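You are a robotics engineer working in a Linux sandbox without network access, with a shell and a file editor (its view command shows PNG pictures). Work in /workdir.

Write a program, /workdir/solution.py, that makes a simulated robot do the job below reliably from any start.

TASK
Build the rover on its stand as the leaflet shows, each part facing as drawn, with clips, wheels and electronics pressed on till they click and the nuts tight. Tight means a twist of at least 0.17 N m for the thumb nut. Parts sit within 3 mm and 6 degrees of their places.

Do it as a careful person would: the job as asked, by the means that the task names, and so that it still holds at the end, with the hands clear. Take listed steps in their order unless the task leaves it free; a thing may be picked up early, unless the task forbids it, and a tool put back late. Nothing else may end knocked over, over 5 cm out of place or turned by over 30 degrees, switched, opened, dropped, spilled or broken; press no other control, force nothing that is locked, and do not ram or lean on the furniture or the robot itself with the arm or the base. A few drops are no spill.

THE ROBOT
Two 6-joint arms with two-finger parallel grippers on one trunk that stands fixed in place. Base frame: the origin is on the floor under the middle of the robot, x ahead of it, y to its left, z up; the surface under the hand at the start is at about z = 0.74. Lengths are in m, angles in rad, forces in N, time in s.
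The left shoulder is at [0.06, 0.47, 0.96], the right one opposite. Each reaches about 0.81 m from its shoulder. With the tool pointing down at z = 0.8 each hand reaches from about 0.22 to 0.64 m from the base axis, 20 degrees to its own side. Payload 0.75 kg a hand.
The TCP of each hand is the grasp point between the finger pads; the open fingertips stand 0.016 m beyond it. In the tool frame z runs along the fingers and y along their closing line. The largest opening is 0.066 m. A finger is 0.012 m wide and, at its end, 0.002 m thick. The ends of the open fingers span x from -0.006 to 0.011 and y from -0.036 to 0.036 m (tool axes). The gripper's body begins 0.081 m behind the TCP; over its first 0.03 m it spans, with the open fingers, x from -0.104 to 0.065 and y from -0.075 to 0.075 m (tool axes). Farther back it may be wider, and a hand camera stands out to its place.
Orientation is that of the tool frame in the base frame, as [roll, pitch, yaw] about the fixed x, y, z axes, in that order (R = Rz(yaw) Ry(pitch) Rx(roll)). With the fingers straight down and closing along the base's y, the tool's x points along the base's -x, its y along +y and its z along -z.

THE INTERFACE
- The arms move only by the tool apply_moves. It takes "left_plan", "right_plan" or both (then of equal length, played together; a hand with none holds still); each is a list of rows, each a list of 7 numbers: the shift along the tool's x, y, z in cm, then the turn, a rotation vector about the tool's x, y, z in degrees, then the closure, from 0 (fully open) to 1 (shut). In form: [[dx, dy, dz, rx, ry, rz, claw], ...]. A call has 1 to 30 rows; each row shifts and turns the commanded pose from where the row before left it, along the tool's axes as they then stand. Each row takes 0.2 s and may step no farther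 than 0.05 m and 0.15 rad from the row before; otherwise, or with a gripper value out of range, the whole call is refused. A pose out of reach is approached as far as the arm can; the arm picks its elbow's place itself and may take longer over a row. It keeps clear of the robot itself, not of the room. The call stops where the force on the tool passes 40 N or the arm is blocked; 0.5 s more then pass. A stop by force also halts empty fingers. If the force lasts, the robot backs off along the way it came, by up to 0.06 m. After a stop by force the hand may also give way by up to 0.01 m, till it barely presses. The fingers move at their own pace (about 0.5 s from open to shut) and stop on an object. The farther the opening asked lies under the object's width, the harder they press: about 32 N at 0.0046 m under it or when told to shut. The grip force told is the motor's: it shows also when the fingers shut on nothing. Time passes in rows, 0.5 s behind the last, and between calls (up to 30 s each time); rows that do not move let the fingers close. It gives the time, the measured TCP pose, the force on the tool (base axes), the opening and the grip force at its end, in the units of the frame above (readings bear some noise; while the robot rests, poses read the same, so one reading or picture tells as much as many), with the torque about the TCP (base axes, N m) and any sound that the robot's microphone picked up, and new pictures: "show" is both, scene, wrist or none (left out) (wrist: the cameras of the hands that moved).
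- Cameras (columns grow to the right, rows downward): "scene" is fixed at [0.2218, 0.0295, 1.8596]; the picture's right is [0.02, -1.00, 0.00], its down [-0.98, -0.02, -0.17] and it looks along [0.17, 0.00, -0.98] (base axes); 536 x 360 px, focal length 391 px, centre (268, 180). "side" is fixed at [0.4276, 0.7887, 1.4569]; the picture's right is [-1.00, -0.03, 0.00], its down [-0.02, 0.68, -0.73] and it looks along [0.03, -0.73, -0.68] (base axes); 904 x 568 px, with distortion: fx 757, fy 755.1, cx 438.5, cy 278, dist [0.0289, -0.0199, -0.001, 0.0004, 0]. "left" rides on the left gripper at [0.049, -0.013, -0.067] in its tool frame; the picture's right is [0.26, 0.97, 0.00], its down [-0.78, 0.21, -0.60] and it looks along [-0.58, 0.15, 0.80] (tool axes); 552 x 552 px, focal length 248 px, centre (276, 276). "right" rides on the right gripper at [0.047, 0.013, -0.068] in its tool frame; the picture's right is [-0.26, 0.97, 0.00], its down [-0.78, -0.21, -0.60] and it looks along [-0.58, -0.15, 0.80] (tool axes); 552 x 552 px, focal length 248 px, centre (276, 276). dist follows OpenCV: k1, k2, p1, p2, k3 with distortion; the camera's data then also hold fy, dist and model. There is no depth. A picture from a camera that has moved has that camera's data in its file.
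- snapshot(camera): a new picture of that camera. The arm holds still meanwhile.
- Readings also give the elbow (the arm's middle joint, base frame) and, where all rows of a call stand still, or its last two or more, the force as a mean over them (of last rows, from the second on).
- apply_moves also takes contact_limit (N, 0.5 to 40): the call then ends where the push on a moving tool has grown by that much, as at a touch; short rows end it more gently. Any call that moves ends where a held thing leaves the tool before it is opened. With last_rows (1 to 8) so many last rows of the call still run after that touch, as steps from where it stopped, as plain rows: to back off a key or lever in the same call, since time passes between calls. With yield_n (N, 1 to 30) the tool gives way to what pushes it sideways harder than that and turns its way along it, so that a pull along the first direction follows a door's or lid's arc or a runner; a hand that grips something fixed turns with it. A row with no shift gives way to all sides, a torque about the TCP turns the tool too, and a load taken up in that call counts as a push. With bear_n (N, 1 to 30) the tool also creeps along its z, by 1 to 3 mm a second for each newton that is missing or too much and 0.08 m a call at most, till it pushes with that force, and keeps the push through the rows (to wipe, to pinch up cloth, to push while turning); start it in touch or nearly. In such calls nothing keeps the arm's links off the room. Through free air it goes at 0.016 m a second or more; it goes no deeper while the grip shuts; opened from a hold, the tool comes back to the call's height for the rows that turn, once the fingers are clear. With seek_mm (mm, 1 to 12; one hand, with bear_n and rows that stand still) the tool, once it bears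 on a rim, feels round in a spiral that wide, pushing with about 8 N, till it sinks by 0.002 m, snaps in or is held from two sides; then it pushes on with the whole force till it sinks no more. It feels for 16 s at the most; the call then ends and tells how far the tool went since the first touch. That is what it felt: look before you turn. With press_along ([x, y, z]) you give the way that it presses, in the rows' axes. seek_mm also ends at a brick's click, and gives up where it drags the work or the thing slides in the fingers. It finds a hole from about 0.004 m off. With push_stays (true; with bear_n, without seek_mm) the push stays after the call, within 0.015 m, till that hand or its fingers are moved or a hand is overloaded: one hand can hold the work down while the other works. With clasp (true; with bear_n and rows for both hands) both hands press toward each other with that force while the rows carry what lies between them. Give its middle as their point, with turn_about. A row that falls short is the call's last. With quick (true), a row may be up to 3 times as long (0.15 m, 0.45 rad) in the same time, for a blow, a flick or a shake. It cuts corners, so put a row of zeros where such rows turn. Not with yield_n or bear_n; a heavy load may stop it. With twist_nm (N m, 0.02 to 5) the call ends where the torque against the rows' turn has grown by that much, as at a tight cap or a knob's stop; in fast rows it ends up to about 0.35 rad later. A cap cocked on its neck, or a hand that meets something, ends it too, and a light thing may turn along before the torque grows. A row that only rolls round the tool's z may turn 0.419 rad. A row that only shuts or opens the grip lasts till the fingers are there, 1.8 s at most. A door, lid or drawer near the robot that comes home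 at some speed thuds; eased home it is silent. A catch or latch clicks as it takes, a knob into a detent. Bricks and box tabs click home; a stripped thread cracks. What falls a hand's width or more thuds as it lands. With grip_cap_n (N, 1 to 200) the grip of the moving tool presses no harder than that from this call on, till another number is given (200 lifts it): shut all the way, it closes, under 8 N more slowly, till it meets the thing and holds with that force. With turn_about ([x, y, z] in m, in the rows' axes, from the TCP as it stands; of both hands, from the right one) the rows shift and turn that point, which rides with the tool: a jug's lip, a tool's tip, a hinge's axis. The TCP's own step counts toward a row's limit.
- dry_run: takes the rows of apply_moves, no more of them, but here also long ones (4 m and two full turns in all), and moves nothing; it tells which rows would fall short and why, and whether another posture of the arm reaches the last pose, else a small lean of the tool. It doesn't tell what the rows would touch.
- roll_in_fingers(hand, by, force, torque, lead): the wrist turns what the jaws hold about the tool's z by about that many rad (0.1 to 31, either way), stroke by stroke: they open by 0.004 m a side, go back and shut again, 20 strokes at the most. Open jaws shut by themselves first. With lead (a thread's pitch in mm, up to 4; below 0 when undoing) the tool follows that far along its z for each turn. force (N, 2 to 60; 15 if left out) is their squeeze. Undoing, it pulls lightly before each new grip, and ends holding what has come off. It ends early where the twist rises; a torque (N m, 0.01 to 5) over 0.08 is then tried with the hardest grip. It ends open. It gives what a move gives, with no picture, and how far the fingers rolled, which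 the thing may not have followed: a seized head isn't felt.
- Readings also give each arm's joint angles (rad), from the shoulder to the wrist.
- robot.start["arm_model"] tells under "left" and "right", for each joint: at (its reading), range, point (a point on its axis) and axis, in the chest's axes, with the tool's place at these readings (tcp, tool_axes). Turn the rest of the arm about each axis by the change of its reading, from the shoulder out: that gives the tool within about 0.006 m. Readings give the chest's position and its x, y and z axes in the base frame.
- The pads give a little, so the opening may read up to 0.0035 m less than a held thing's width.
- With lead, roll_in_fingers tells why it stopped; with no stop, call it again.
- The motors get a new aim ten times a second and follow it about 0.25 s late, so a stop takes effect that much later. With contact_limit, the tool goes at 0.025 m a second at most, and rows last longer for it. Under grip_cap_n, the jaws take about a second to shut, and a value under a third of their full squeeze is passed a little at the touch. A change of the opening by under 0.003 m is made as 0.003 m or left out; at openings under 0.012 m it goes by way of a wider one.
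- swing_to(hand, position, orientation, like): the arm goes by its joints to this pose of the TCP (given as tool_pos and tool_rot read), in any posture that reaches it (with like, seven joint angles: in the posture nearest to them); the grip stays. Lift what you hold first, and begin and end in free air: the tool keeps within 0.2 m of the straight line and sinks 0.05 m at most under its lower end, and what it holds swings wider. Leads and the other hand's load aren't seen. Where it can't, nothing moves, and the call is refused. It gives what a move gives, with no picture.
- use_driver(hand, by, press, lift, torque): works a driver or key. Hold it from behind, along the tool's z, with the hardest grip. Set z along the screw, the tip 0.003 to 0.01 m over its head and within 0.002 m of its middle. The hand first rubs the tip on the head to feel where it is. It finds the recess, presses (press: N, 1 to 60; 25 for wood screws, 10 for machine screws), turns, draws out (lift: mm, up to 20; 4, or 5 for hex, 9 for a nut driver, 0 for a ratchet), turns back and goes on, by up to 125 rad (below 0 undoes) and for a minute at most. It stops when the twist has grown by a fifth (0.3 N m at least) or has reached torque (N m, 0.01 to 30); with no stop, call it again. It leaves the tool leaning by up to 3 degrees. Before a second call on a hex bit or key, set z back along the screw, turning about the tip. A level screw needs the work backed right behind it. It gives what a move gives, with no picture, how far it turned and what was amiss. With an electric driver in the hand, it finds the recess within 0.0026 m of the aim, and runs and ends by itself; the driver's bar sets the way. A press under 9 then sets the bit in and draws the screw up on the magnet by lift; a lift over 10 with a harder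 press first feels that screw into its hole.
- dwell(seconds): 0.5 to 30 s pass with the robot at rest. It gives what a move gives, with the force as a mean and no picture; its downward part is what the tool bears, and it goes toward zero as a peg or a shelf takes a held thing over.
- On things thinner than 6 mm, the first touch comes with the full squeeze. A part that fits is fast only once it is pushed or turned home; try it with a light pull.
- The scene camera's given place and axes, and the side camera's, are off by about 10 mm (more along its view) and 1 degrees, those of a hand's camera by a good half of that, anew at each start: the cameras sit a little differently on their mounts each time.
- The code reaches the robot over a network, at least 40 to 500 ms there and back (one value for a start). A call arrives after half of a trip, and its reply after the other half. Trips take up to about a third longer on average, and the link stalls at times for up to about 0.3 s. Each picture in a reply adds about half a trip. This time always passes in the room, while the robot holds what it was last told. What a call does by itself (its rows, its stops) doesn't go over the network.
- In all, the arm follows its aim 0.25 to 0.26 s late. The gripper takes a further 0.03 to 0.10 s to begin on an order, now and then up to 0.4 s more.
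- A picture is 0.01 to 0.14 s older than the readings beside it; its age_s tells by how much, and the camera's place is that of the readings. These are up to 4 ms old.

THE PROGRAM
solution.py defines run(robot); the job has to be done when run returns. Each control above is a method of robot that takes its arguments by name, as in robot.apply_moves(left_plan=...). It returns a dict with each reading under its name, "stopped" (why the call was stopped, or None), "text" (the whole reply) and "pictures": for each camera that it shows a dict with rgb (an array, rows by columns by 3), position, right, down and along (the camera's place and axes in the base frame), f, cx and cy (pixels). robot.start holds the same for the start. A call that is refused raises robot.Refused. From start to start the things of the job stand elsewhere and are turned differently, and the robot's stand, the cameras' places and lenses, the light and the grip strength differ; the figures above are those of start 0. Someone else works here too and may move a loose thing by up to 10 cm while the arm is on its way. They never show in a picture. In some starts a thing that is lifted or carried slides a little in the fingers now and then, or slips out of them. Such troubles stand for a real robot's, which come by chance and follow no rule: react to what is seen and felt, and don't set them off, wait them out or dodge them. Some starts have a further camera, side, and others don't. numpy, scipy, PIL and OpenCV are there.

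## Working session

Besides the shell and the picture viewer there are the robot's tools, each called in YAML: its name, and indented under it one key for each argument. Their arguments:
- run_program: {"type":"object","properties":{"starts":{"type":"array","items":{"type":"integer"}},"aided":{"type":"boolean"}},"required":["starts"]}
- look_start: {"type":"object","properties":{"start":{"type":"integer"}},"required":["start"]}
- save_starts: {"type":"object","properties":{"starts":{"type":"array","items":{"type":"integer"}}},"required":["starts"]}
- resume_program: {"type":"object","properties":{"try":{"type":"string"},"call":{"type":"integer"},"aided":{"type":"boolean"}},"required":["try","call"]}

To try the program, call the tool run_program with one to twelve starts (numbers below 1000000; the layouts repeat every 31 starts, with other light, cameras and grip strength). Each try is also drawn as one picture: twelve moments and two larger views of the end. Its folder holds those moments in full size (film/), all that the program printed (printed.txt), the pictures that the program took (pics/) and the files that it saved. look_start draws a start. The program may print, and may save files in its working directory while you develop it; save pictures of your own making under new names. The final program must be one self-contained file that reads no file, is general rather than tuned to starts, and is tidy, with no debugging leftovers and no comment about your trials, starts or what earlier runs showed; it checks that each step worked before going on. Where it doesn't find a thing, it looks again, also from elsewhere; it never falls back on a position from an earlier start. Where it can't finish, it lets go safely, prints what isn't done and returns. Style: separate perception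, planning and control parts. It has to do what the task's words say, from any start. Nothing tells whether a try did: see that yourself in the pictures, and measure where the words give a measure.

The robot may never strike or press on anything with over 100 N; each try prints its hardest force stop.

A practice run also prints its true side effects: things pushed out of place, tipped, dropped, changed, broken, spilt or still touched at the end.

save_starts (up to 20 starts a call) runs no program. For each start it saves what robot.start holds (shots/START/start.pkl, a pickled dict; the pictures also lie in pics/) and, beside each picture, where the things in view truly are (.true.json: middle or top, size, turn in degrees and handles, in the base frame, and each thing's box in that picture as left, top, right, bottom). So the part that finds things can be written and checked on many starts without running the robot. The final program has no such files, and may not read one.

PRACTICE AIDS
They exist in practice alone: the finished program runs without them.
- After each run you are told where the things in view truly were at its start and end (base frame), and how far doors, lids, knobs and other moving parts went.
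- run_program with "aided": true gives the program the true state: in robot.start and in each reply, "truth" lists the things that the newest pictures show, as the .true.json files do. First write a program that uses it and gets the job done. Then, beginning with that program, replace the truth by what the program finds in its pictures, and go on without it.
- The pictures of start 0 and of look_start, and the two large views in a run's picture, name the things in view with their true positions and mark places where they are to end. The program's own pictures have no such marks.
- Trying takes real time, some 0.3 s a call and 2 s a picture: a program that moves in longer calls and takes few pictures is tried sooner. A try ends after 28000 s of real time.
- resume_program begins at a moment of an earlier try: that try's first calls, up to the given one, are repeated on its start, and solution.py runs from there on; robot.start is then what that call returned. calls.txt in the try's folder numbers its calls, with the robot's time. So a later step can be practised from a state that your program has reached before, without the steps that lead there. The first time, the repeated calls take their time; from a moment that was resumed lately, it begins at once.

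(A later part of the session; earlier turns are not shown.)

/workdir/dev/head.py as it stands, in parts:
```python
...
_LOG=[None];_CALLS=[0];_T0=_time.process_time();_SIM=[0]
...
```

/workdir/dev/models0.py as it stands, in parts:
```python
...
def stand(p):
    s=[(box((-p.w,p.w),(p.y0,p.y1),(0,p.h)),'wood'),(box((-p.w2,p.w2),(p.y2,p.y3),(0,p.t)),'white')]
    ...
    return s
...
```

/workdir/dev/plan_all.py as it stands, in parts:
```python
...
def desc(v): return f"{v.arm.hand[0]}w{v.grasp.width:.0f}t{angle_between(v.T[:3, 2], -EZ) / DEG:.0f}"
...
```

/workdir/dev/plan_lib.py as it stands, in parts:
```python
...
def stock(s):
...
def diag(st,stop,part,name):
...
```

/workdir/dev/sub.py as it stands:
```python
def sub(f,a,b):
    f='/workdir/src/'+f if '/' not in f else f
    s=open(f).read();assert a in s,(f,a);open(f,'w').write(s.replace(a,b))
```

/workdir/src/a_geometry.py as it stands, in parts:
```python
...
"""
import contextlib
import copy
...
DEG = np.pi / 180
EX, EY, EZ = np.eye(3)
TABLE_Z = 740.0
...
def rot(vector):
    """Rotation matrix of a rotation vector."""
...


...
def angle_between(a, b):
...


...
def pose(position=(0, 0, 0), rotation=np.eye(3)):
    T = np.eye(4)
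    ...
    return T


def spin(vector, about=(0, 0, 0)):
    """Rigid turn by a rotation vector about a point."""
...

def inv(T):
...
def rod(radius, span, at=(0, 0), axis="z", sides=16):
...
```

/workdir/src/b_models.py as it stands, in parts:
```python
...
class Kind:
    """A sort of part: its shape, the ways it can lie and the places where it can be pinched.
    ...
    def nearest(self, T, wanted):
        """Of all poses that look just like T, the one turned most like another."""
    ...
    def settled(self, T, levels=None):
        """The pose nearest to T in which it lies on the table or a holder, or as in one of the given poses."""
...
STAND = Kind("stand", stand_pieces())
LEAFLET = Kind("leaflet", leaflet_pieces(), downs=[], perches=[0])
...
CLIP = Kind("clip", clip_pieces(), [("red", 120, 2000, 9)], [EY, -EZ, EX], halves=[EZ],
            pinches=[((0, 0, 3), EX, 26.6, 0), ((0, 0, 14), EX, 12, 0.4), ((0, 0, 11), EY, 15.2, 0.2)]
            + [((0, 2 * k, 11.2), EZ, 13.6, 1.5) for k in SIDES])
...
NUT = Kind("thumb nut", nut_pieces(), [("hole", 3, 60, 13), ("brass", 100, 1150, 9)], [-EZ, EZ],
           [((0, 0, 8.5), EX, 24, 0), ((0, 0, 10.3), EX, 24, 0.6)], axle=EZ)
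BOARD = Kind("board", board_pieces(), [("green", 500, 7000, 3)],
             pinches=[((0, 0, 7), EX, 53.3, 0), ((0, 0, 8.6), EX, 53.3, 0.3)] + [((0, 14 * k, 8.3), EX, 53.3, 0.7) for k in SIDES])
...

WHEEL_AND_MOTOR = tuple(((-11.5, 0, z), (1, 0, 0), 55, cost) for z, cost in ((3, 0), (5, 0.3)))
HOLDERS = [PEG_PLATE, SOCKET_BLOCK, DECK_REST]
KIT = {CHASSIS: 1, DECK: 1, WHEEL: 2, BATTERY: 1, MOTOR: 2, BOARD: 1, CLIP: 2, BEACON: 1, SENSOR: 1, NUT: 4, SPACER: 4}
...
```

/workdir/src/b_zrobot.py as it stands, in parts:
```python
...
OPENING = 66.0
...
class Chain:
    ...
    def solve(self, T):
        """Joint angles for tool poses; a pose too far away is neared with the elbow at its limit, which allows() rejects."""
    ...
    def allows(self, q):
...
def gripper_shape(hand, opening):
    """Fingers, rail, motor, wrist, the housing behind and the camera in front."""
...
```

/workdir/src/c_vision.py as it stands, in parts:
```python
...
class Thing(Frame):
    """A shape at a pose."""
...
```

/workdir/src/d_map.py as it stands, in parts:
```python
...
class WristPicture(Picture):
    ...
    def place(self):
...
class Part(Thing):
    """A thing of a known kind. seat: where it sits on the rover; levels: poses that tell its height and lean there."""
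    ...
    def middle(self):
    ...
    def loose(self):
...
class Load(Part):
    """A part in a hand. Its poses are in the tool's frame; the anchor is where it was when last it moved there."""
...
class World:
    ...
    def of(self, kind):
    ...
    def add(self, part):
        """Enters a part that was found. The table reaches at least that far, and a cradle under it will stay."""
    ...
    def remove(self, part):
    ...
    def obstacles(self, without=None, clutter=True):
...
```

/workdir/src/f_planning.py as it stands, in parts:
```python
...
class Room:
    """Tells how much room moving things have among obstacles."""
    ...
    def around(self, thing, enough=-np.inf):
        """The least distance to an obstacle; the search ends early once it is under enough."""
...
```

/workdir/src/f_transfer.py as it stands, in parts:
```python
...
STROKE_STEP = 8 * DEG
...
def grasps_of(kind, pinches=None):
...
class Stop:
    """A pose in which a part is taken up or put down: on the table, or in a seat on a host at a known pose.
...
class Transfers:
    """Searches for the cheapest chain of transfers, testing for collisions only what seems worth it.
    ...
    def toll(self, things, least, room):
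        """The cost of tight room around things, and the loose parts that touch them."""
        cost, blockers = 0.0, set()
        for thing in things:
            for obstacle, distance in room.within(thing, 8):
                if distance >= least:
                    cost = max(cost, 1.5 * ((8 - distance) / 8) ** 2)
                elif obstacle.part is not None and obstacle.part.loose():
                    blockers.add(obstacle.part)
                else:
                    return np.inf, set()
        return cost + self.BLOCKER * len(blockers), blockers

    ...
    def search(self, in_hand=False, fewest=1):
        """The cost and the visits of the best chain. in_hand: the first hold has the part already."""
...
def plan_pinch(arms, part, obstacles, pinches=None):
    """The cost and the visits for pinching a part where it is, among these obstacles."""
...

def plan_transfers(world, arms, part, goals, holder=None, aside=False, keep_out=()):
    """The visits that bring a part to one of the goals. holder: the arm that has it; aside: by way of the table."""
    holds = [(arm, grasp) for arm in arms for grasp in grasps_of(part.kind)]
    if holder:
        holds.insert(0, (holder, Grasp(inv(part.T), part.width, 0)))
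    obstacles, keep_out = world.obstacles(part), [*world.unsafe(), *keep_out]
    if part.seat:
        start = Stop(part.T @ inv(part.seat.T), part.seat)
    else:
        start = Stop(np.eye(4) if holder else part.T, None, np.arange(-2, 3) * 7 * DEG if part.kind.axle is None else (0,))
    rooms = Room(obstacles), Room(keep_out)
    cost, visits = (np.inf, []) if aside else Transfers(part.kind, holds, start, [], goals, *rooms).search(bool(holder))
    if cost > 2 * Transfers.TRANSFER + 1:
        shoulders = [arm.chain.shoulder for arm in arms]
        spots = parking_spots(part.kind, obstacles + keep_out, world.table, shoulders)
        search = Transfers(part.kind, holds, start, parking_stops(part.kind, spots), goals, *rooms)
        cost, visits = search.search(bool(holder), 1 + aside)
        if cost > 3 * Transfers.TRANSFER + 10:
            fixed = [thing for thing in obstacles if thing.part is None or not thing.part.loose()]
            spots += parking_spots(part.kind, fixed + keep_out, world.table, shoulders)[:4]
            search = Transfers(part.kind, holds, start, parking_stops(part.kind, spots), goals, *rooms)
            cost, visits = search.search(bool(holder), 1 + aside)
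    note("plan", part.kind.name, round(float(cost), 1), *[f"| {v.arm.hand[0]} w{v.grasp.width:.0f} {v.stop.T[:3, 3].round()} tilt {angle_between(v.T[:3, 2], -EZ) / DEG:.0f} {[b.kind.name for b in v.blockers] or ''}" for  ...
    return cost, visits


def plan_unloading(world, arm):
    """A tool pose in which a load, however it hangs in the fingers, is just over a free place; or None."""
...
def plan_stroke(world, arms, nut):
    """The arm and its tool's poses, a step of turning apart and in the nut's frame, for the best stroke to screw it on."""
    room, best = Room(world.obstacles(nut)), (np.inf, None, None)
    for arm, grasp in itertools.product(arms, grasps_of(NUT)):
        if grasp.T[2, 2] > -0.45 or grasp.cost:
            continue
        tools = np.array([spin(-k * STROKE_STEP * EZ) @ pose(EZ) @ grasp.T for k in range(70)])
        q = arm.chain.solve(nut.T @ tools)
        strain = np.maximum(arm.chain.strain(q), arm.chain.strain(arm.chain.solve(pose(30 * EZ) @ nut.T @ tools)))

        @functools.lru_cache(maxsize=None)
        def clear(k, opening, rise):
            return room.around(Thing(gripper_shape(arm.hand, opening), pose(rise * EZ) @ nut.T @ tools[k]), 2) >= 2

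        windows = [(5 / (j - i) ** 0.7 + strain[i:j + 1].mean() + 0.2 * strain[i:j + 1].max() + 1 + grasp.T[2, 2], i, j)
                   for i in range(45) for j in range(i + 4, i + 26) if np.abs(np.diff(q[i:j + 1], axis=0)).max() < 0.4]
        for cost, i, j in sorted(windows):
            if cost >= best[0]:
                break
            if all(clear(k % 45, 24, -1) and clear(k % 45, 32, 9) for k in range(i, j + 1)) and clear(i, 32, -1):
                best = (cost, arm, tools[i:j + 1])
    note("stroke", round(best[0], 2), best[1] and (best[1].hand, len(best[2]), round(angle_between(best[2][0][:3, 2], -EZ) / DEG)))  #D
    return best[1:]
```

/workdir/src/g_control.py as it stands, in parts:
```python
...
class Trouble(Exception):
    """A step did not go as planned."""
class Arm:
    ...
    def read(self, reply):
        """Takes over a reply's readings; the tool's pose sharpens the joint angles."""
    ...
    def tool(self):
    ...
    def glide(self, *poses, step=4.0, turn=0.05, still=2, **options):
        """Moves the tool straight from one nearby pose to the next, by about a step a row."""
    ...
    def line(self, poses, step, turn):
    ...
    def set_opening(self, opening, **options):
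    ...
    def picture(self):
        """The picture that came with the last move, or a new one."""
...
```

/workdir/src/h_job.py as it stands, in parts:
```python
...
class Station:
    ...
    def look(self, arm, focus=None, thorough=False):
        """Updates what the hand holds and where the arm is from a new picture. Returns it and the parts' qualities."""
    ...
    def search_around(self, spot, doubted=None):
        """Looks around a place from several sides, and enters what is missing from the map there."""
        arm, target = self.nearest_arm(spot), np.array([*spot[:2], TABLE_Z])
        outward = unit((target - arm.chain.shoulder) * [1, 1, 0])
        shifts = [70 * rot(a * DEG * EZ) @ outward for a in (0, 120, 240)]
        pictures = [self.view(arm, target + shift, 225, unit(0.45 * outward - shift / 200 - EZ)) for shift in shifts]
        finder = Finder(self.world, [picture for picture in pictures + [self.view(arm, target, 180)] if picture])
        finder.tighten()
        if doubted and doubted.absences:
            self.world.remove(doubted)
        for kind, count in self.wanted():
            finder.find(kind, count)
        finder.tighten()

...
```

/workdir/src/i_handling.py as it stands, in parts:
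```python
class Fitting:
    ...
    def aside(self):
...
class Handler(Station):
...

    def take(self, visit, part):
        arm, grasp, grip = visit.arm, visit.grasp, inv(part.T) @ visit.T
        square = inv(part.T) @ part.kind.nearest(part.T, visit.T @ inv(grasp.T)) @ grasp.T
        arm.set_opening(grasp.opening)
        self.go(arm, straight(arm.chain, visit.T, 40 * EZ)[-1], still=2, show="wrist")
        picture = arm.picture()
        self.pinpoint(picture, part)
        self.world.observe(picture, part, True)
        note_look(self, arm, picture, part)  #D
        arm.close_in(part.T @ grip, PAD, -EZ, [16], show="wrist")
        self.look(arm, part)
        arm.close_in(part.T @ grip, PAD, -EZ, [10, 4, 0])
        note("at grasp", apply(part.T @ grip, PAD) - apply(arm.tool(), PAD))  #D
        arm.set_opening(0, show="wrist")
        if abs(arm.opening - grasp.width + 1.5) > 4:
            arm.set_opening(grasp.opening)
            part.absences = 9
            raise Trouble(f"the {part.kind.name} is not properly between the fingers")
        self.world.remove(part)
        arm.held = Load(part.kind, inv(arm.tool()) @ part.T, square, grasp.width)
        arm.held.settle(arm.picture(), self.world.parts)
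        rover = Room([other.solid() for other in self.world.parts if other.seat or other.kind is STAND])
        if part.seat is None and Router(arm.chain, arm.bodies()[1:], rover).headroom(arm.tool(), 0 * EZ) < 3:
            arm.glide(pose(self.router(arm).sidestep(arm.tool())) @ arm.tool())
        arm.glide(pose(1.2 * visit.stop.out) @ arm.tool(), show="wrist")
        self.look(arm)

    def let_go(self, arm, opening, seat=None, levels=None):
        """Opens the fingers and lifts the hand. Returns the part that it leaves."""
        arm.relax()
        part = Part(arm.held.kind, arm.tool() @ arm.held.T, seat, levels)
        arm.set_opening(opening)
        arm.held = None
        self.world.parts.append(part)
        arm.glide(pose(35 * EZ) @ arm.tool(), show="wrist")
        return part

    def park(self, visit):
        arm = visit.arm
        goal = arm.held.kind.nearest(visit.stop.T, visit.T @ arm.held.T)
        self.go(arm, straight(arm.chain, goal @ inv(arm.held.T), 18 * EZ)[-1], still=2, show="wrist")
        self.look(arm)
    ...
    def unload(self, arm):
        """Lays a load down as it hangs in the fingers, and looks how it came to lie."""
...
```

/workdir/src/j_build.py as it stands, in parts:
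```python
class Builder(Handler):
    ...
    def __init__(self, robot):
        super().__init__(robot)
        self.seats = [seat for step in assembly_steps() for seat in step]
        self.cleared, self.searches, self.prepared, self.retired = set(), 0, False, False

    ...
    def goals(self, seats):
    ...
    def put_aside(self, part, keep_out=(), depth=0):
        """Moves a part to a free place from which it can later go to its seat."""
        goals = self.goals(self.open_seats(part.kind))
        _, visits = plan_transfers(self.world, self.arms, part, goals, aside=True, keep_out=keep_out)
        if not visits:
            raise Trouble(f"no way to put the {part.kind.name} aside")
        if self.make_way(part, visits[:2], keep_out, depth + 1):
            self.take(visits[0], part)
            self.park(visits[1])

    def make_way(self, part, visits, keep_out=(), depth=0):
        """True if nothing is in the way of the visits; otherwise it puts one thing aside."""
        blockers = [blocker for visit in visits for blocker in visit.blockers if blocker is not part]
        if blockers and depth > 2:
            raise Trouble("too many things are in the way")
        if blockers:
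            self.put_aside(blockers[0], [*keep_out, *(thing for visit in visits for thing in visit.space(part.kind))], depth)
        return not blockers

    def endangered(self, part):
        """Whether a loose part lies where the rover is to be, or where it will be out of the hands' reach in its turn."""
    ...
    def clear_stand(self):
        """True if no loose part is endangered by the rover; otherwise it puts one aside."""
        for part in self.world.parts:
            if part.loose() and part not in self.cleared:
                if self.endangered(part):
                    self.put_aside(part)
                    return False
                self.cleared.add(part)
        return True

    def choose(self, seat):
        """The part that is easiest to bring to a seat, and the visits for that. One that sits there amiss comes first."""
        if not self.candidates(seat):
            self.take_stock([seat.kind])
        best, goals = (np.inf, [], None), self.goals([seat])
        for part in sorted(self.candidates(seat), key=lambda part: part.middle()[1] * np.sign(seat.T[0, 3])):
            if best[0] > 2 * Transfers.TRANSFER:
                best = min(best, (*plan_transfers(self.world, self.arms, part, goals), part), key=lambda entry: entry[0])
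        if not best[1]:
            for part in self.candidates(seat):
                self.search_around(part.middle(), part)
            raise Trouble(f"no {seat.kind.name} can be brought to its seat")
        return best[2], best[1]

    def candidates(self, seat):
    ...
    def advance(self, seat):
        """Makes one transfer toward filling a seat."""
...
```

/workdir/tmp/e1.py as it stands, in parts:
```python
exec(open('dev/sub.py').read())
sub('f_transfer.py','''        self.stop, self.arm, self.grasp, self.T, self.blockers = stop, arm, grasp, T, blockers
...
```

```bash
cd /workdir; cat dev/plan_all.py dev/plan_lib.py tmp/par.sh; ls stocks; cat dev/t_full.py dev/t_meas.py dev/head.py; cat res.py
```

```text
# plan_all.py S.. [-v] [-k KIND]: whole assembly, planning only
exec(open('/workdir/dev/plan_lib.py').read())
args=sys.argv[1:];verbose='-v' in args;only=[globals()[a] for a in args if a.isupper()]
_LOG[0]=open('/dev/null','w');checkpoint=lambda st:None
def desc(v): return f"{v.arm.hand[0]}w{v.grasp.width:.0f}t{angle_between(v.T[:3, 2], -EZ) / DEG:.0f}"
for s in [a for a in args if a.isdigit()]:
    st=stock(s);W=st.world;line=[];t0=time.time();print('=====',s,'stand',W.of(STAND)[0].T[:2,3].round(),'missing',[k.name for k in st.missing()])
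    def take(v,p): st.cur=(v,p)
    def park(v): p=st.cur[1];p.T=v.stop.becomes.T;st.cleared.discard(p);line.append(f'({p.kind.name[-6:]} {desc(st.cur[0])})')
    def mount(v): p=st.cur[1];p.T=v.stop.T;p.seat=v.stop.seat;p.fast=p.seat.fix in ('drop','click');line.append(f'{p.kind.name[-6:]} {desc(v)}')
    def squeeze(p):
        c,v=plan_pinch(st.arms,p,W.obstacles(),WHEEL_AND_MOTOR)
        if not v: raise Trouble('no squeeze')
        p.fast=True;line.append(f'(sq {desc(v[0])} {c:.1f})')
    def screw(p):
        a,k=plan_stroke(W,st.arms,p)
        if a is None: raise Trouble('no stroke')
        p.fast=True;line.append(f'(st {a.hand[0]}{len(k)})')
    st.squeeze,st.screw=squeeze,screw
    st.rehearse=st.search_around=lambda *a:None;st.take,st.park,st.mount,st.take_stock,st.update_map=take,park,mount,(lambda *a:None),(lambda:None)
    for seat in st.seats:
        loose=[p for p in W.of(seat.kind) if p.loose()]
        if not loose: continue
        try:
            if only and seat.kind not in only: raise Trouble('skip')
            for k in range(10):
                st.advance(seat)
                if st.filled(seat): break
            else: raise Trouble('LOOP')
        except Trouble as t:
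            if str(t)!='skip':
                print('  FAIL',seat.kind.name,seat.T[:2,3],t)
                if verbose: diag(st,Stop(loose[0].T),loose[0],'PICK');diag(st,st.goals([seat])[0],loose[0],'SEAT')
            loose=[p for p in W.of(seat.kind) if p.seat is seat]+loose;loose[0].T=st.goals([seat])[0].T;loose[0].seat=seat;loose[0].fast=True
    print('  %d transfers %.0fs:'%(len(line),time.time()-t0),', '.join(line if '-a' in args else [l for l in line if l[0]=='(']),flush=True)
exec(open('/workdir/dev/lib.py').read())
import collections
def stock(s):
    fs=sorted(glob.glob(f'/workdir/stocks/{s}.pkl'))
    st=load_state(fs[0]) if fs else load_state(f'/workdir/tmp/found{s}.pkl')[0]
    st.__class__=Builder;st.seats=[x for step in assembly_steps() for x in step];W=st.world;st.cleared=set();W.__dict__.setdefault("around_deck",[])
    for p in W.parts: p.seat=None;p.part=None;p.levels=None;p.absences=0;p.fast=False
    for p in W.clutter: p.part=None
    for a in st.arms:
        c=a.calibration;a.held=None;a.chain=c.chain=Chain(a.chain.shoulder)
        if not hasattr(c,'local'): c.local,c.local_doubt,c.locality=np.zeros(6),np.diag(c.LOCAL_SPREAD**2),np.zeros(6)
    W.clutter[0]=Thing(trunk_shape(),np.eye(4))
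    if not fs: W.table=np.vstack([p.middle() for p in W.parts if p.kind is not LEAFLET]+[apply(W.of(LEAFLET)[0].T,[(0,-200,0),(0,200,0)])])
    return st
def diag(st,stop,part,name):
    K=part.kind;W=st.world
    holds=[(a,g) for a in st.arms for g in grasps_of(K)];room=Room(W.obstacles(part))
    tr=Transfers(K,holds,stop,[],[stop],room,room);c=tr.cost[0];out=collections.defaultdict(collections.Counter)
    for y,h in zip(*np.nonzero(np.isfinite(c))):
        a,g=holds[h];T=stop.poses(K)[0][y]@g.T;sh=gripper_shape(a.hand,g.opening)
        why={(o.part.kind.name if o.part else 'clutter') for r in (0,18,45) for o,d in room.within(Thing(sh,pose(r*EZ)@T),1)}
        if height_over_table(Thing(sh,T))<0.7: why.add('table')
        t=angle_between(T[:3,2],-EZ)/DEG*(-1 if T[2,0]>0 else 1)
        out[a.hand[0],round(g.width),int(round(t/10)*10)][','.join(sorted(w[:5] for w in why)) or 'OK']+=1
    print('   ',name,stop.T[:3,3].round(),'up',stop.T[2,:3].round(1),' '.join(f"{k[0]}w{k[1]}t{k[2]}:"+('OK%d'%v['OK'] if 'OK' in v else '/'.join(list(v)[:2])) for k,v in sorted(out.items())))
#!/bin/bash
# par.sh "S list" args : plan_all on two cores
export OMP_NUM_THREADS=1 OPENBLAS_NUM_THREADS=1; cd /workdir; l="$1"; shift
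echo $l | tr ' ' '\n' | xargs -P2 -I{} sh -c "python3 dev/plan_all.py {} $* > tmp/pl{}.txt 2>&1"; for s in $l; do cat tmp/pl$s.txt; done
10.pkl
11.pkl
13.pkl
3.pkl
5.pkl
7.pkl
def run(robot):
    _LOG[0]=open('log.txt','w');robot=Recorder(robot)
    st=Builder(robot)
    try:
        st.work()
        if st.world.of(CHASSIS) and st.world.of(CHASSIS)[0].seat and not st.holder():
            measure(st)
            for a in st.arms: st.go(a,a.home)
    except Exception: note(_tb.format_exc());print('FAILED')
def measure(st,kinds=None):
    ch=st.world.of(CHASSIS)[0];pics=[]
    for arm in st.arms:
        side=np.sign(arm.chain.shoulder[1])
        for d,t in (((0,0,-1),(0,50*side,0)),((0.5,-0.6*side,-0.7),(0,40*side,0)),((0.9,0,-0.6),(0,50*side,0))):
            p=st.view(arm,ch.middle()+t,150,unit(d))
            if p: st.world.observe(p,ch,True);note_look(st,arm,p,ch);pics.append(p)
    for part in st.world.parts:
        if part.seat is None or (kinds and part.kind not in kinds): continue
        host=st.world.of(part.seat.host)[0];nom=part.kind.nearest(host.T@part.seat.T,part.T)
        res=[]
        for yaw in (-6,0,6):
            t=Part(part.kind,spin(yaw*DEG*EZ,part.middle())@nom)
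            f=Fit([(p,t) for p in pics],[Tie(t,3,5*DEG)],[o for o in st.world.parts if o is not part]).run(8,400)
            res.append((f.quality(t)[0],t.T))
        q,T=max(res,key=lambda e:e[0])
        note('MEASURE',part.kind.name,part.seat.T[:3,3],round(q,2),gap(inv(host.T)@nom,inv(host.T)@part.kind.nearest(T,nom))*[1,1,1,57,57,57])
import pickle as _pickle, os as _os, time as _time, sys as _sys, traceback as _tb
np.set_printoptions(precision=2,suppress=True,linewidth=220)
_LOG=[None];_CALLS=[0];_T0=_time.process_time();_SIM=[0]
def note(*a):
    s=f'[{_CALLS[0]} {_SIM[0]:.0f}s cpu{_time.process_time()-_T0:.0f}] '+' '.join(str(x) for x in a)
    if _LOG[0]: _LOG[0].write(s+'\n');_LOG[0].flush()
    else: print(s)
_MOVES=[]
def note_move(arm,q,way): _MOVES.append((_CALLS[0],arm.hand,q,way,arm.reading,arm.command,arm.force,arm.trim.copy()))
class Recorder:
    def __init__(s,robot):
        s.robot=robot;s.start=robot.start;s.Refused=robot.Refused;s.f=open('tape.pkl','wb');s.dump('start',{},robot.start)
    def dump(s,name,k,r):
        r=dict(r)
        if name!='start' and r.get('pictures'): r['pictures']={c:{a:(cv2.imencode('.png',b)[1] if a=='rgb' else b) for a,b in p.items()} for c,p in r['pictures'].items()}
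        _pickle.dump((_CALLS[0],name,k,r),s.f);s.f.flush()
    def __getattr__(s,name):
        def call(**k):
            _CALLS[0]+=1
            r=getattr(s.robot,name)(**k);_SIM[0]=r.get('time_s',_SIM[0]);s.dump(name,k,r);return r
        return call
def read_tape(path):
    out=[]
    with open(path,'rb') as f:
        while True:
            try: out.append(_pickle.load(f))
            except (EOFError,_pickle.UnpicklingError): return out
def unpack(r):
    r=dict(r)
    if r.get('pictures'): r['pictures']={c:{a:(cv2.imdecode(b,1) if a=='rgb' and b.ndim<3 else b) for a,b in p.items()} for c,p in r['pictures'].items()}
    return r
class Replay:
    class Refused(Exception): pass
    class End(BaseException): pass
    def __init__(s,path,at=None):
        s.tape=read_tape(path+'/tape.pkl');s.start=s.tape[0][3];s.k=0
        if at is not None: s.k=[t[0] for t in s.tape].index(at)
    def __getattr__(s,name):
        def call(**k):
            s.k+=1
            if s.k>=len(s.tape): raise s.End()
            n,nm,kk,r=s.tape[s.k];_CALLS[0]=n;_SIM[0]=r.get('time_s',_SIM[0])
            assert nm==name,(n,nm,name)
            return unpack(r)
        return call
class _P(_pickle.Pickler):
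    def persistent_id(s,o):
        if isinstance(o,(Recorder,Replay)): return ('robot',)
        if isinstance(o,Kind): return ('kind',o.name)
        if isinstance(o,type) and globals().get(o.__name__) is o and o.__module__==Kind.__module__: return ('class',o.__name__)
        if isinstance(o,Shape):
            for k in globals().values():
                if isinstance(k,Kind):
                    if k.shape is o: return ('shape',k.name)
                    if k.body is o: return ('body',k.name)
    def reducer_override(s,o):
        if type(o).__module__==Kind.__module__ and not isinstance(o,type) and hasattr(o,'__dict__') and globals().get(type(o).__name__) is type(o):
            import copyreg
            return copyreg._reconstructor,(type(o),object,None),o.__dict__
        return NotImplemented
def save_state(o,path):
    with open(path,'wb') as f: _P(f).dump((_CALLS[0],o))
def load_state(path,robot=None):
    kinds={k.name:k for k in globals().values() if isinstance(k,Kind)}
    class U(_pickle.Unpickler):
        def persistent_load(s,p):
            return robot if p[0]=='robot' else globals()[p[1]] if p[0]=='class' else kinds[p[1]] if p[0]=='kind' else getattr(kinds[p[1]],p[0])
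    n,o=U(open(path,'rb')).load();_CALLS[0]=n;return o
def note_look(st,arm,picture,focus):
    if not _LOG[0]: return
    _os.makedirs('looks',exist_ok=True)
    things=[Part(p.kind,p.T) for p in st.world.parts if picture.share_seen(p)>0.1 and norm(p.middle()-picture.T[:3,3])<350]
    if arm.held: things.append(Part(arm.held.kind,picture.T@inv(arm.calibration.mount())@arm.held.T))
    save_state((picture.T,picture.f,picture.centre,arm.hand,picture.opening,arm.calibration.mount(),things,arm.held is not None),f'looks/{_CALLS[0]}.pkl')
def checkpoint(st):
    if _LOG[0]: save_state(st,f'state{_CALLS[0]}.pkl');note('checkpoint',sum(st.filled(s) for s in st.seats))
def revive(path,robot):
    st=load_state(path,robot);st.__class__=Builder;old=getattr(st,'seats',[]);st.seats=[x for step in assembly_steps() for x in step]
    st.__dict__.setdefault('cleared',set());st.world.__dict__.setdefault('around_deck',[]);st.prepared=True;st.retired=False
    for p in st.world.parts+[s.part for s in st.world.sightings]:
        p.__dict__.setdefault('levels',None);p.__dict__.setdefault('absences',0);p.__dict__.setdefault('turned',0);p.__dict__.setdefault('fast',p.seat is not None)
        if p.seat is not None and p.seat not in st.seats: p.seat=min([x for x in st.seats if x.kind is p.kind],key=lambda x:norm((x.T-p.seat.T)[:3,3]))
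    for a in st.arms:
        c=a.calibration
        for k,v in dict(aim=a.reading,bias=np.zeros(3),sounds='').items(): a.__dict__.setdefault(k,v)
        if not hasattr(a,'told'): a.restart(a.command,True)
        if a.bias.ndim==1: a.bias=np.eye(4)
        if not hasattr(c,'local'): c.local,c.local_doubt,c.locality=np.zeros(6),np.diag(c.LOCAL_SPREAD**2),np.zeros(6)
    return st
#!/usr/bin/env python3
# res.py RUN:CALL:SEATS[:code] ... : dev build that resumes from saved states (picked by sim time); SEATS = slice or list
import sys,glob,os,re
cases=[]
for a in sys.argv[1:]:
    run,call,seats,*code=a.split(':',3);d=glob.glob('/workdir/runs/%03d_*'%int(run.split('_')[0])+(run.split('_')[1] if '_' in run else ''))[0]
    t=[float(l.split()[1]) for l in open(d+'/calls.txt') if l.split() and l.split()[0]==call][0]
    seats=[int(x) for x in seats.split(',')] if ',' in seats else list(range(int(seats)))
    cases.append((t,f'{d}/state{call}.pkl',seats,code[0] if code else 'pass'));print(os.path.basename(d),call,t)
open('/workdir/tmp/tail.py','w').write(f'''
def run(robot):
    _LOG[0]=open('log.txt','w');robot=Recorder(robot)
    t,path,seats,code=min({cases!r},key=lambda c:abs(c[0]-robot.start['time_s']))
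    try:
        st=revive(path,robot);exec(code,globals(),dict(st=st))
        for k in seats:
            if not st.filled(st.seats[k]) and not st.fill(st.seats[k]): break
        else: exec(code.partition('#after ')[2],globals(),dict(st=st))
    except Exception: note(_tb.format_exc());print('FAILED')
''')
os.system('cd /workdir && ./build.sh dev/t_meas.py tmp/tail.py')
```

```bash
cd /workdir; cat > tmp/d2.py <<'E'
exec(open('/workdir/dev/plan_lib.py').read())
_LOG[0]=open('/dev/null','w')
import pickle
stands=pickle.load(open('dev/stands.pkl','rb'))
print(type(stands), list(stands.items())[:2] if isinstance(stands,dict) else stands[:2])
st=stock(2);W=st.world
def build(st,upto):
    W=st.world;W.parts=[p for p in W.parts if p.kind in (STAND,LEAFLET)];W.clutter=W.clutter[:1]
    for seat in st.seats[:upto]:
        p=Part(seat.kind,st.goals([seat])[0].T,seat);p.fast=True;W.parts.append(p)
    return p
nut=build(st,15);print(nut.T[:3,3],W.of(STAND)[0].T[:3,3])
room=Room(W.obstacles(nut))
for arm in st.arms:
  for grasp in grasps_of(NUT):
    if grasp.T[2,2]>-0.45 or grasp.cost: continue
    tools=np.array([spin(-k*STROKE_STEP*EZ)@pose(EZ)@grasp.T for k in range(45)])
    q=arm.chain.solve(nut.T@tools);ok=arm.chain.allows(q);up=arm.chain.allows(arm.chain.solve(pose(30*EZ)@nut.T@tools))
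    if not ok.any(): continue
    s=''
    for k in np.flatnonzero(ok):
        c=[room.around(Thing(gripper_shape(arm.hand,o),pose(r*EZ)@nut.T@tools[k]),-9) for o,r in ((24,-1),(32,9),(32,-1))]
        s+=f" {k}{'' if up[k] else '^'}:"+'/'.join('%.0f'%x for x in c)
    print(arm.hand[0],round(angle_between(grasp.T[:3,2],-EZ)/DEG)*int(np.sign(-grasp.T[2,0])),s)
E
python3 tmp/d2.py
```

```text
<class 'dict'> [(0, array([[ -0.  ,   1.  ,  -0.  , 513.52],
       [ -1.  ,  -0.  ,  -0.01,  99.45],
       [ -0.01,   0.  ,   1.  , 742.64],
       [  0.  ,   0.  ,   0.  ,   1.  ]])), (1, array([[  -0.01,    1.  ,    0.02,  516.09],
       [  -1.  ,   -0.01,    0.01, -110.61],
       [   0.01,   -0.02,    1.  ,  739.98],
       [   0.  ,    0.  ,    0.  ,    1.  ]]))]
[602.34  -6.47 829.76] [528.87 -49.56 739.79]
l 60  23:-2/-2/-2 24:-8/-2/-8 25:-4/-2/-4 26:2/7/2 30:2/10/2 31:2/10/2 32:2/11/2
l 55  23:-1/1/-1 24:-2/4/-2 25:-1/5/-1 26:2/7/2 29:2/10/2 30:2/10/2 31:2/10/2 32:2/10/2
l 50  24:2/4/1 25:2/5/1 26:2/7/2 27:2/9/2 28:2/10/2 29:2/10/2 30:2/10/2 31:2/10/2 32:2/10/2
l 45  24:2/4/1 25:2/6/1 26:2/7/2 27:2/8/2 28:2/9/2 29:2/10/2 30:2/10/2 31:2/10/2
l 40  25^:2/6/1 26:2/7/2 27:2/8/2 28:2/10/2 29:2/10/2 30:2/10/2
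l -35  4^:2/7/2 6^:2/10/2
l -40  2^:2/5/1 3:2/6/1 4:2/7/2 6:2/10/2 7:2/10/2 8:2/10/2
l -45  2:2/5/1 3:2/7/1 4:2/7/2 6:2/10/2 7:2/10/2 8:2/10/2 9:2/10/2
l -50  1:-9/-3/-9 2:2/5/0 3:2/6/2 4:2/8/2 6:2/10/2 7:2/11/2 8:2/10/2 9:2/10/2
l -55  1:-14/-11/-14 2:2/2/0 3:2/6/2 4:2/7/2 7:2/11/2 8:2/11/2 9:2/11/2 10:2/11/2
l -60  1:-15/-15/-15 2:1/0/0 3:2/6/2 7:2/11/2 8:2/11/2 9:2/11/2 10:2/11/2
r 60  13:-8/-2/-8 14:-6/-2/-6 15:-3/-2/-3 19:-12/-7/-12 20:-6/-4/-6 21:-2/-2/-2 22:-7/-2/-7
r 55  13:-2/5/-2 14:-1/6/-1 15:-1/3/-1 16:-9/-9/-9 19:-9/-6/-9 20:-5/-4/-5 21:-1/2/-2 22:-2/2/-2
r 50  13:2/10/2 14:2/10/2 15:2/3/2 16:-9/-7/-9 17:-13/-8/-13 18:-11/-7/-11 19:-8/-3/-8 20:-5/-1/-5 21:1/2/-2 22:2/3/-1
r 45  13:2/10/2 14:2/10/2 15:2/3/2 16:-7/-2/-7 17:-9/-3/-9 18:-8/-3/-8 19:-5/1/-5 20:-2/3/-3 21:1/3/-2
r 40  14:2/10/2 15:2/7/2 16:-3/5/-3 17:-4/4/-4 18:-4/5/-4 19:-1/4/-1 20:1/5/-2 21^:2/3/-1
r 35  16^:2/10/2 17:2/9/2 18:2/8/2 19^:-0/6/-0
r -35  38:2/10/2 39:2/9/2 41:-1/6/-1 42:-0/5/-3
r -40  36^:2/11/2 37:2/10/2 38:2/10/2 39:0/8/2 41:-2/6/-1 42:-0/5/-3 43:1/4/-2 44^:-1/3/-1
r -45  36:2/10/2 37:2/9/2 38:1/9/2 39:-1/6/-1 41:-2/2/-2 42:-7/-1/-7 43:-7/-1/-7 44:-8/-2/-8
r -50  0:-9/-10/-9 35:2/10/2 36:2/10/2 37:2/8/2 38:1/7/2 39:-5/-2/-5 41:-7/-5/-7 42:-14/-9/-14 43:-16/-9/-16 44:-15/-9/-15
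r -55  0:-17/-11/-17 35:2/11/2 36:2/10/2 37:2/8/2 38:1/3/0 42:-18/-16/-18 43:-18/-17/-18 44:-15/-15/-15
r -60  0:-17/-17/-17 35:2/5/2 36:-1/4/-1 37:-1/5/-1 38:-2/-1/-2 42:-18/-18/-18 43:-19/-17/-19 44:-15/-15/-15
```

```bash
cd /workdir; cat > tmp/ed.py <<'E'
exec(open('dev/sub.py').read())
sub('src/f_transfer.py', "pose(rise * EZ) @ nut.T @ tools[k]), 2) >= 2", "pose(rise * EZ) @ nut.T @ tools[k]), 1.5) >= 1.5")
sub('src/f_transfer.py', "for j in range(i + 4, i + 26)", "for j in range(i + 3, i + 26)")
sub('src/f_transfer.py', """                elif obstacle.part is not None and obstacle.part.loose():
                    blockers.add(obstacle.part)
""", """                elif obstacle.part is not None and obstacle.part.loose():
                    blockers.add(obstacle.part)
                elif obstacle.part is not None and obstacle.part.kind is STAND and distance > least - 4.5:
                    cost = max(cost, 6 + least - distance)
""")
sub('src/f_transfer.py', '''        """The cost of tight room around things, and the loose parts that touch them."""''', '''        """The cost of tight room around things, and the loose parts that touch them. At worst they may graze the stand."""''')
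sub('src/f_transfer.py', '''def plan_transfers(world''', '''def plan_fetch(world, arms, part):
    """The visits for catching a part across its middle at any heading, with the fingers clear of it till they shut."""
    spot = Part(SPOT, pose([*part.middle()[:2], max(part.middle()[2], TABLE_Z + 8)]))
    return plan_pinch(arms, spot, world.obstacles(part) + [Thing(part.body, part.T)])[1]


def plan_transfers(world''')
sub('src/b_models.py', '''
WHEEL_AND_MOTOR =''', '''SPOT = Kind("spot", [(rod(1, (-1, 1)), "other")], pinches=[((0, 0, 0), EX, width, width / 50) for width in (25, 38, 55)], axle=EZ)

WHEEL_AND_MOTOR =''')
E
python3 tmp/ed.py; cat > tmp/d3.py <<'E'
exec(open('/workdir/dev/plan_lib.py').read())
_LOG[0]=open('/dev/null','w')
import pickle
stands=pickle.load(open('dev/stands.pkl','rb'))
st=stock(2);W=st.world
for s in map(int,sys.argv[1:]):
    W.parts=[Part(STAND,pose((*stands[s][:2,3],TABLE_Z),rot(-np.pi/2*EZ)))];W.clutter=W.clutter[:1];out=[]
    for seat in st.seats:
        stop=st.goals([seat])[0];room=Room(W.obstacles())
        holds=[(a,g) for a in st.arms for g in grasps_of(seat.kind)]
        c,v=Transfers(seat.kind,holds,stop,[],[stop],room,room).search()
        p=Part(seat.kind,stop.T,seat);p.fast=True;W.parts.append(p)
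        if c>6: out.append(f'{seat.kind.name[-6:]} {c:.1f}')
        if seat.fix=='screw':
            a,k=plan_stroke(W,st.arms,p);out.append(f'st{0 if a is None else len(k)}')
        if seat.fix=='squeeze':
            c,v=plan_pinch(st.arms,p,W.obstacles(),WHEEL_AND_MOTOR)
            if c>6: out.append(f'sq {c:.1f}')
    print(s,stands[s][:2,3].round(),*out,flush=True)
E
export OMP_NUM_THREADS=1 OPENBLAS_NUM_THREADS=1; (timeout 550 python3 tmp/d3.py $(seq 0 15) > tmp/o1.txt 2>&1 &) ; timeout 550 python3 tmp/d3.py $(seq 16 30) > tmp/o2.txt 2>&1; sleep 15; cat tmp/o1.txt tmp/o2.txt
```

```text
0 [514.  99.] st6 st16 st26 st26
1 [ 516. -111.] st14 st7 st26 st26
2 [530. -61.] wheel 7.1 sq 6.8 spacer 6.3 st13 st5 st26 st18
3 [495.  -7.] st12 st8 st26 st26
4 [448. -31.] st16 st9 st26 st26
5 [466.   4.] st13 st9 st26 st26
6 [467.  98.] st9 st21 st26 st26
7 [490.  23.] st12 st9 st25 st26
8 [436.   5.] st15 st11 st26 st26
9 [514.   2.] st11 st7 st26 st26
10 [427. -60.] st26 st12 st26 st26
11 [430. -63.] st26 st11 st26 st26
12 [497.  39.] st9 st9 st19 st26
13 [413. -70.] st26 st15 st26 st26
14 [427. -49.] st24 st10 st26 st26
15 [429.  86.] st10 st26 st26 st26
16 [434. 104.] st18 st26 st26 st26
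17 [ 523. -114.] st14 st6 st26 st26
18 [405.  68.] st11 st26 st26 st26
19 [494.  -0.] st12 st8 st26 st26
20 [408.  60.] st14 st26 st26 st26
21 [478. 109.] st8 st20 st26 st26
22 [437. -51.] st20 st9 st26 st26
23 [402. -55.] st26 st14 st26 st26
24 [531.  90.] wheel 6.5 st5 st8 st26 st26
25 [423. 108.] st19 st26 st26 st26
26 [ 470. -104.] st24 st12 st26 st26
27 [428.  57.] st12 st26 st26 st26
28 [499.   5.] st12 st8 st26 st26
29 [497.  14.] st12 st8 st26 st26
30 [474.  92.] st8 st19 st26 st26
```

```bash
cd /workdir; cat > tmp/ed.py <<'E'
exec(open('dev/sub.py').read())
sub('src/i_handling.py', '''    def take(self, visit, part):
        arm, grasp, grip = visit.arm, visit.grasp, inv(part.T) @ visit.T
        square = inv(part.T) @ part.kind.nearest(part.T, visit.T @ inv(grasp.T)) @ grasp.T
        arm.set_opening(grasp.opening)
''', '''    def close_on(self, visit, part, narrowest, widest):
        """Brings the open fingers around a part and shuts them. They have to stop between two openings."""
        arm, grip = visit.arm, inv(part.T) @ visit.T
        arm.set_opening(visit.grasp.opening)
''')
sub('src/i_handling.py', '''        if abs(arm.opening - grasp.width + 1.5) > 4:
            arm.set_opening(grasp.opening)
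            part.absences = 9
            raise Trouble(f"the {part.kind.name} is not properly between the fingers")
        self.world.remove(part)
        arm.held = Load(part.kind, inv(arm.tool()) @ part.T, square, grasp.width)
''', '''        if not narrowest < arm.opening < widest:
            arm.set_opening(visit.grasp.opening)
            arm.glide(pose(visit.stop.out) @ arm.tool())
            part.absences = 9
            raise Trouble(f"the {part.kind.name} is not properly between the fingers")

    def lift(self, visit, part, grip):
        """Makes a pinched part the hand's load and raises it, after drawing it out from under the rover if need be."""
        arm = visit.arm
        self.world.remove(part)
        arm.held = Load(part.kind, inv(arm.tool()) @ part.T, grip, visit.grasp.width)
''')
sub('src/i_handling.py', '''        self.look(arm)

    def let_go(''', '''        self.look(arm)

    def take(self, visit, part):
        grasp = visit.grasp
        square = inv(part.T) @ part.kind.nearest(part.T, visit.T @ inv(grasp.T)) @ grasp.T
        self.close_on(visit, part, grasp.width - 5.5, grasp.width + 2.5)
        self.lift(visit, part, square)

    def fetch(self, visit, part):
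        """Catches a part however it lies, and lays it down where the hands get at it well."""
        grip = inv(part.T) @ visit.T
        self.close_on(visit, part, 2.5, OPENING)
        self.lift(visit, part, grip)
        self.unload(visit.arm)

    def let_go(''')
sub('src/j_build.py', '''        if not visits:
            raise Trouble(f"no way to put the {part.kind.name} aside")
''', '''        if not visits:
            self.rescue(part, depth)
            raise Trouble(f"there was no way to put the {part.kind.name} aside")
''')
sub('src/j_build.py', '''    def make_way(self''', '''    def rescue(self, part, depth=0):
        """Looks closely at a part for which there is no plan; if it is still there, fetches it to a better place."""
        self.search_around(part.middle(), part)
        visits = plan_fetch(self.world, self.arms, part) if part in self.world.parts and part.loose() else []
        if visits and self.make_way(part, visits, (), depth + 1):
            self.fetch(visits[0], part)

    def make_way(self''')
sub('src/j_build.py', '''            for part in self.candidates(seat):
                self.search_around(part.middle(), part)
            raise Trouble(f"no {seat.kind.name} can be brought to its seat")
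''', '''            for part in self.candidates(seat):
                self.rescue(part)
            raise Trouble(f"no {seat.kind.name} could be brought to its seat")
''')
sub('src/j_build.py', '''        """True if no loose part is endangered by the rover; otherwise it puts one aside."""
        for part in self.world.parts:
            if part.loose() and part not in self.cleared:
                if self.endangered(part):
                    self.put_aside(part)
                    return False
                self.cleared.add(part)
        return True
''', '''        """True if no loose part is endangered by the rover; otherwise it puts one aside, in four tries at most."""
        for part in self.world.parts:
            if part.loose() and self.clearings[part] < 4:
                self.clearings[part] += 1
                if self.endangered(part):
                    self.put_aside(part)
                    return False
                self.clearings[part] = 4
        return True
''')
sub('src/j_build.py', "self.cleared, self.searches, self.prepared, self.retired = set(), 0, False, False", "self.clearings, self.searches, self.prepared, self.retired = collections.Counter(), 0, False, False")
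sub('src/h_job.py', '''        """Looks around a place from several sides, and enters what is missing from the map there."""''',
'''        """Looks around a place from several sides, and enters what is missing from the map there.

        A doubted part stays on the map only if two of the pictures show it.
        """''')
sub('src/h_job.py', '''        if doubted and doubted.absences:
            self.world.remove(doubted)
''', '''        readings = [sighting.reading for sighting in self.world.sightings if sighting.part is doubted]
        if doubted and sum(picture.reading is reading for picture in finder.pictures for reading in readings) < 2:
            self.world.remove(doubted)
''')
sub('dev/head.py', "st.__dict__.setdefault('cleared',set());", "st.__dict__.setdefault('clearings',collections.Counter());st.__dict__.setdefault('searches',0);")
sub('dev/plan_lib.py', "st.cleared=set();", "st.clearings=collections.Counter();")
sub('dev/plan_all.py', "st.cleared.discard(p);", "st.clearings[p]=0;")
sub('dev/plan_all.py', "    st.squeeze,st.screw=squeeze,screw\n", """    def fetch(v,p):
        a=v.arm;a.held=Load(p.kind,inv(v.T)@p.T,inv(p.T)@v.T,30);W.remove(p);a.tool=lambda:v.T;T=plan_unloading(W,a)
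        line.append(f'(FETCH {p.kind.name} {desc(v)} {T is not None})');p.T=p.kind.settled(T@a.held.T);a.held=None;W.parts.append(p);st.clearings[p]=0;del a.tool
    st.squeeze,st.screw,st.fetch=squeeze,screw,fetch
""")
sub('dev/plan_all.py', "                st.advance(seat)\n", """                try: st.advance(seat)
                except Trouble as t:
                    print('  trouble',t)
                    if k>1: raise
""")
E
python3 tmp/ed.py; head -30 src/a_geometry.py; sed -i 's/^import contextlib/import collections\nimport contextlib/' src/a_geometry.py;  timeout 570 tmp/par.sh "0 7 2 13"
```

```text
"""Builds the rover kit on its stand.

Lengths are in mm and angles in rad; poses are 4 x 4 matrices in the robot's base frame.
Parts: geometry, models of the kit, perception, planning, control, and the job itself.
"""
import contextlib
import copy
import functools
import itertools

import cv2
import numpy as np
from scipy.spatial import ConvexHull
from scipy.spatial.transform import Rotation

# ======================================================================================
# Geometry
# ======================================================================================

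DEG = np.pi / 180
EX, EY, EZ = np.eye(3)
TABLE_Z = 740.0


def norm(v):
    return float(np.linalg.norm(v))


def unit(v):
    v = np.asarray(v, float)
===== 0 stand [528. 102.] missing ['thumb nut']
  35 transfers 21s: (attery lw38t10), (sensor rw45t50), (mb nut lw24t35), (spacer lw12t25), (clip lw27t0), (clip lw27t0), (sq lw55t10 4.1), (wheel rw26t0), (sq lw55t35 4.9), (r deck rw10t26), (st l6), (mb nut rw24t5), (st l9), (st l26), (sensor rw42t14), (sensor lw42t36)
===== 7 stand [479.  -1.] missing []
  trouble no clip could be brought to its seat
  trouble no clip could be brought to its seat
  trouble no clip could be brought to its seat
  FAIL clip [39.05 22.45] no clip could be brought to its seat
  31 transfers 18s: (clip lw27t5), (sensor rw45t30), (spacer lw12t30), (mb nut lw24t40), (sq lw55t15 4.2), (sq rw55t15 4.2), (st r14), (st l9), (st r26), (st l26), (sensor rw42t14), (sensor rw42t36)
===== 2 stand [529. -50.] missing []
  37 transfers 19s: (r deck rw10t20), (clip lw27t20), (mb nut rw24t10), (clip rw27t0), (mb nut lw24t15), (motor rw19t5), (hassis lw58t10), (attery lw38t0), (sq rw55t55 8.9), (sq rw55t20 4.2), (st r12), (st l6), (st r26), (st r18), (sensor rw42t0), (sensor rw42t40), (sensor lw42t41)
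===== 13 stand [422. -52.] missing []
  trouble there was no way to put the spacer aside
  FAIL chassis [0. 0.] there was no way to put the spacer aside
  trouble no spacer could be brought to its seat
  trouble no spacer could be brought to its seat
  trouble no spacer could be brought to its seat
  FAIL spacer [-38.  -71.5] no spacer could be brought to its seat
  trouble no board could be brought to its seat
  35 transfers 75s: (motor rw19t0), (mb nut rw24t10), (FETCH spacer rw38t10 True), (clip rw27t0), (sq lw55t15 4.2), (sq rw55t0 3.9), (FETCH spacer rw25t0 True), (FETCH spacer rw25t0 True), (FETCH spacer rw25t0 True), (st r26), (st r12), (st r26), (st r26), (FETCH board rw55t10 True), (sensor rw42t10), (sensor lw45t40), (sensor lw42t41)
```

```bash
cd /workdir; cat > tmp/d4.py <<'E'
exec(open('/workdir/dev/plan_lib.py').read())
_LOG[0]=open('/dev/null','w')
def build(st,upto):
    W=st.world
    for seat in st.seats[:upto]:
        p=[p for p in W.of(seat.kind) if p.loose()][0]
        if seat.kind is CLIP: p=min(W.of(CLIP),key=lambda p:p.T[0,3])
        p.T=st.goals([seat])[0].T;p.seat=seat;p.fast=True
st=stock(7);W=st.world
for p in W.parts: print(p.kind.name,p.middle().round(),round(np.arctan2(p.T[1,0],p.T[0,0])/DEG),end='; ')
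clip=max(W.of(CLIP),key=lambda p:p.T[0,3]);print(clip.T)
for upto in (0,5):
    st=stock(7);W=st.world;clip=max(W.of(CLIP),key=lambda p:p.T[0,3]);build(st,upto)
    v=plan_fetch(W,st.arms,clip);print(upto,[(x.arm.hand,x.grasp.width,angle_between(x.T[:3,2],-EZ)/DEG,x.blockers) for x in v])
    diag(st,Stop(clip.T,None,np.arange(-2,3)*7*DEG),clip,'PICK')
    spot=Part(SPOT,pose([*clip.middle()[:2],748]));W.parts.append(spot);diag(st,Stop(spot.T),spot,'SPOT')
st=stock(13);W=st.world
for p in W.parts: print(p.kind.name,p.middle().round(),round(np.arctan2(p.T[1,0],p.T[0,0])/DEG),end='; ')
b=W.of(BOARD)[0];print();diag(st,Stop(b.T,None,np.arange(-2,3)*7*DEG),b,'PICK')
E
python3 tmp/d4.py
```

```text
leaflet [745.   9. 868.] 1; stand [493.  -1. 767.] -90; chassis [489. 180. 784.] -96; upper deck [ 595. -399.  756.] -177; peg plate [489. 340. 750.] -90; socket block [ 443. -346.  749.] -90; deck rest [ 503. -201.  746.] -90; wheel [ 343. -379.  776.] -62; wheel [309. 347. 776.] 79; battery [322. 233. 750.] -131; motor [300.  17. 751.] -58; motor [307. 107. 751.] 83; board [ 326. -159.  746.] -97; clip [396.  69. 748.] -86; clip [617. -31. 748.] -106; beacon [ 696. -267.  750.] -114; sensor [480. -98. 747.] 33; thumb nut [ 607. -228.  746.] 2; thumb nut [614.  33. 746.] 1; thumb nut [ 419. -188.  746.] -1; thumb nut [ 583. -118.  746.] 4; spacer [370. 171. 761.] 0; spacer [651. 320. 761.] -4; spacer [375. 296. 761.] 0; spacer [607.  73. 761.] -5; [[ -0.27   0.     0.96 617.25]
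 [ -0.96   0.    -0.27 -30.95]
 [ -0.    -1.     0.   747.75]
 [  0.     0.     0.     1.  ]]
0 [('right', 38, 45.00000000000001, set()), ('right', 38, 45.00000000000001, set())]
    PICK [617. -31. 748.] up [-0. -1.  0.] 
    SPOT [617. -31. 748.] up [0. 0. 1.] rw25t-40:clip,senso,stand/clip rw25t-30:clip,stand/clip rw25t40:clip,stand/clip rw25t50:clip,stand/clip rw38t-40:senso,stand/stand rw38t-30:stand rw38t40:stand rw38t50:OK1 rw55t-40:senso,stand/stand rw55t-30:stand rw55t40:stand rw55t50:OK1
5 []
    PICK [617. -31. 748.] up [-0. -1.  0.] 
    SPOT [617. -31. 748.] up [0. 0. 1.] rw25t-40:chass,clip,motor,senso,stand/chass,clip,motor rw25t-30:chass,clip,motor,stand/chass,clip,motor rw25t40:chass,clip,motor,stand/chass,clip,motor rw25t50:chass,clip,motor,stand/chass,clip,motor rw38t-40:chass,motor,senso,stand/chass,motor,stand rw38t-30:chass,motor,stand rw38t40:chass,motor,stand rw38t50:chass,motor,stand/chass,motor rw55t-40:chass,motor,senso,stand/chass,motor,stand rw55t-30:chass,motor,stand rw55t40:chass,motor,stand rw55t50:chass,motor,stand/chass,motor
leaflet [639.  20. 871.] 0; stand [436. -52. 766.] -90; chassis [431. 167. 783.] -88; upper deck [ 610. -405.  756.] -55; peg plate [434. 287. 749.] 90; socket block [ 383. -396.  750.] -90; deck rest [ 444. -252.  746.] 89; wheel [250. 222. 776.] 102; wheel [ 303. -395.  776.] -101; battery [553. 324. 749.] 54; motor [299. -68. 751.] 116; motor [ 320. -140.  751.] -95; board [ 237. -256.  746.] 178; clip [331.  41. 748.] -111; clip [ 340. -199.  748.] 121; beacon [ 472. -360.  751.] -113; sensor [ 582. -227.  747.] -11; thumb nut [ 315. -305.  746.] 6; thumb nut [ 283. -498.  747.] -5; thumb nut [ 458. -165.  746.] 6; thumb nut [ 525. -148.  746.] -39; spacer [509. 247. 760.] -6; spacer [286. 147. 761.] 22; spacer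 [353.  84. 761.] 1; spacer [451. -89. 745.] 89; 
    PICK [ 237. -256.  740.] up [-0.  0.  1.] rw53t-40:clutt,table/clutt,motor,table rw53t-30:clutt,table/clutt rw53t-20:clutt/clutt,wheel rw53t-10:clutt rw53t0:clutt rw53t10:clutt rw53t20:clutt rw53t30:clutt/clutt,table rw53t40:clutt,table/clutt rw53t50:clutt,table/clutt
```

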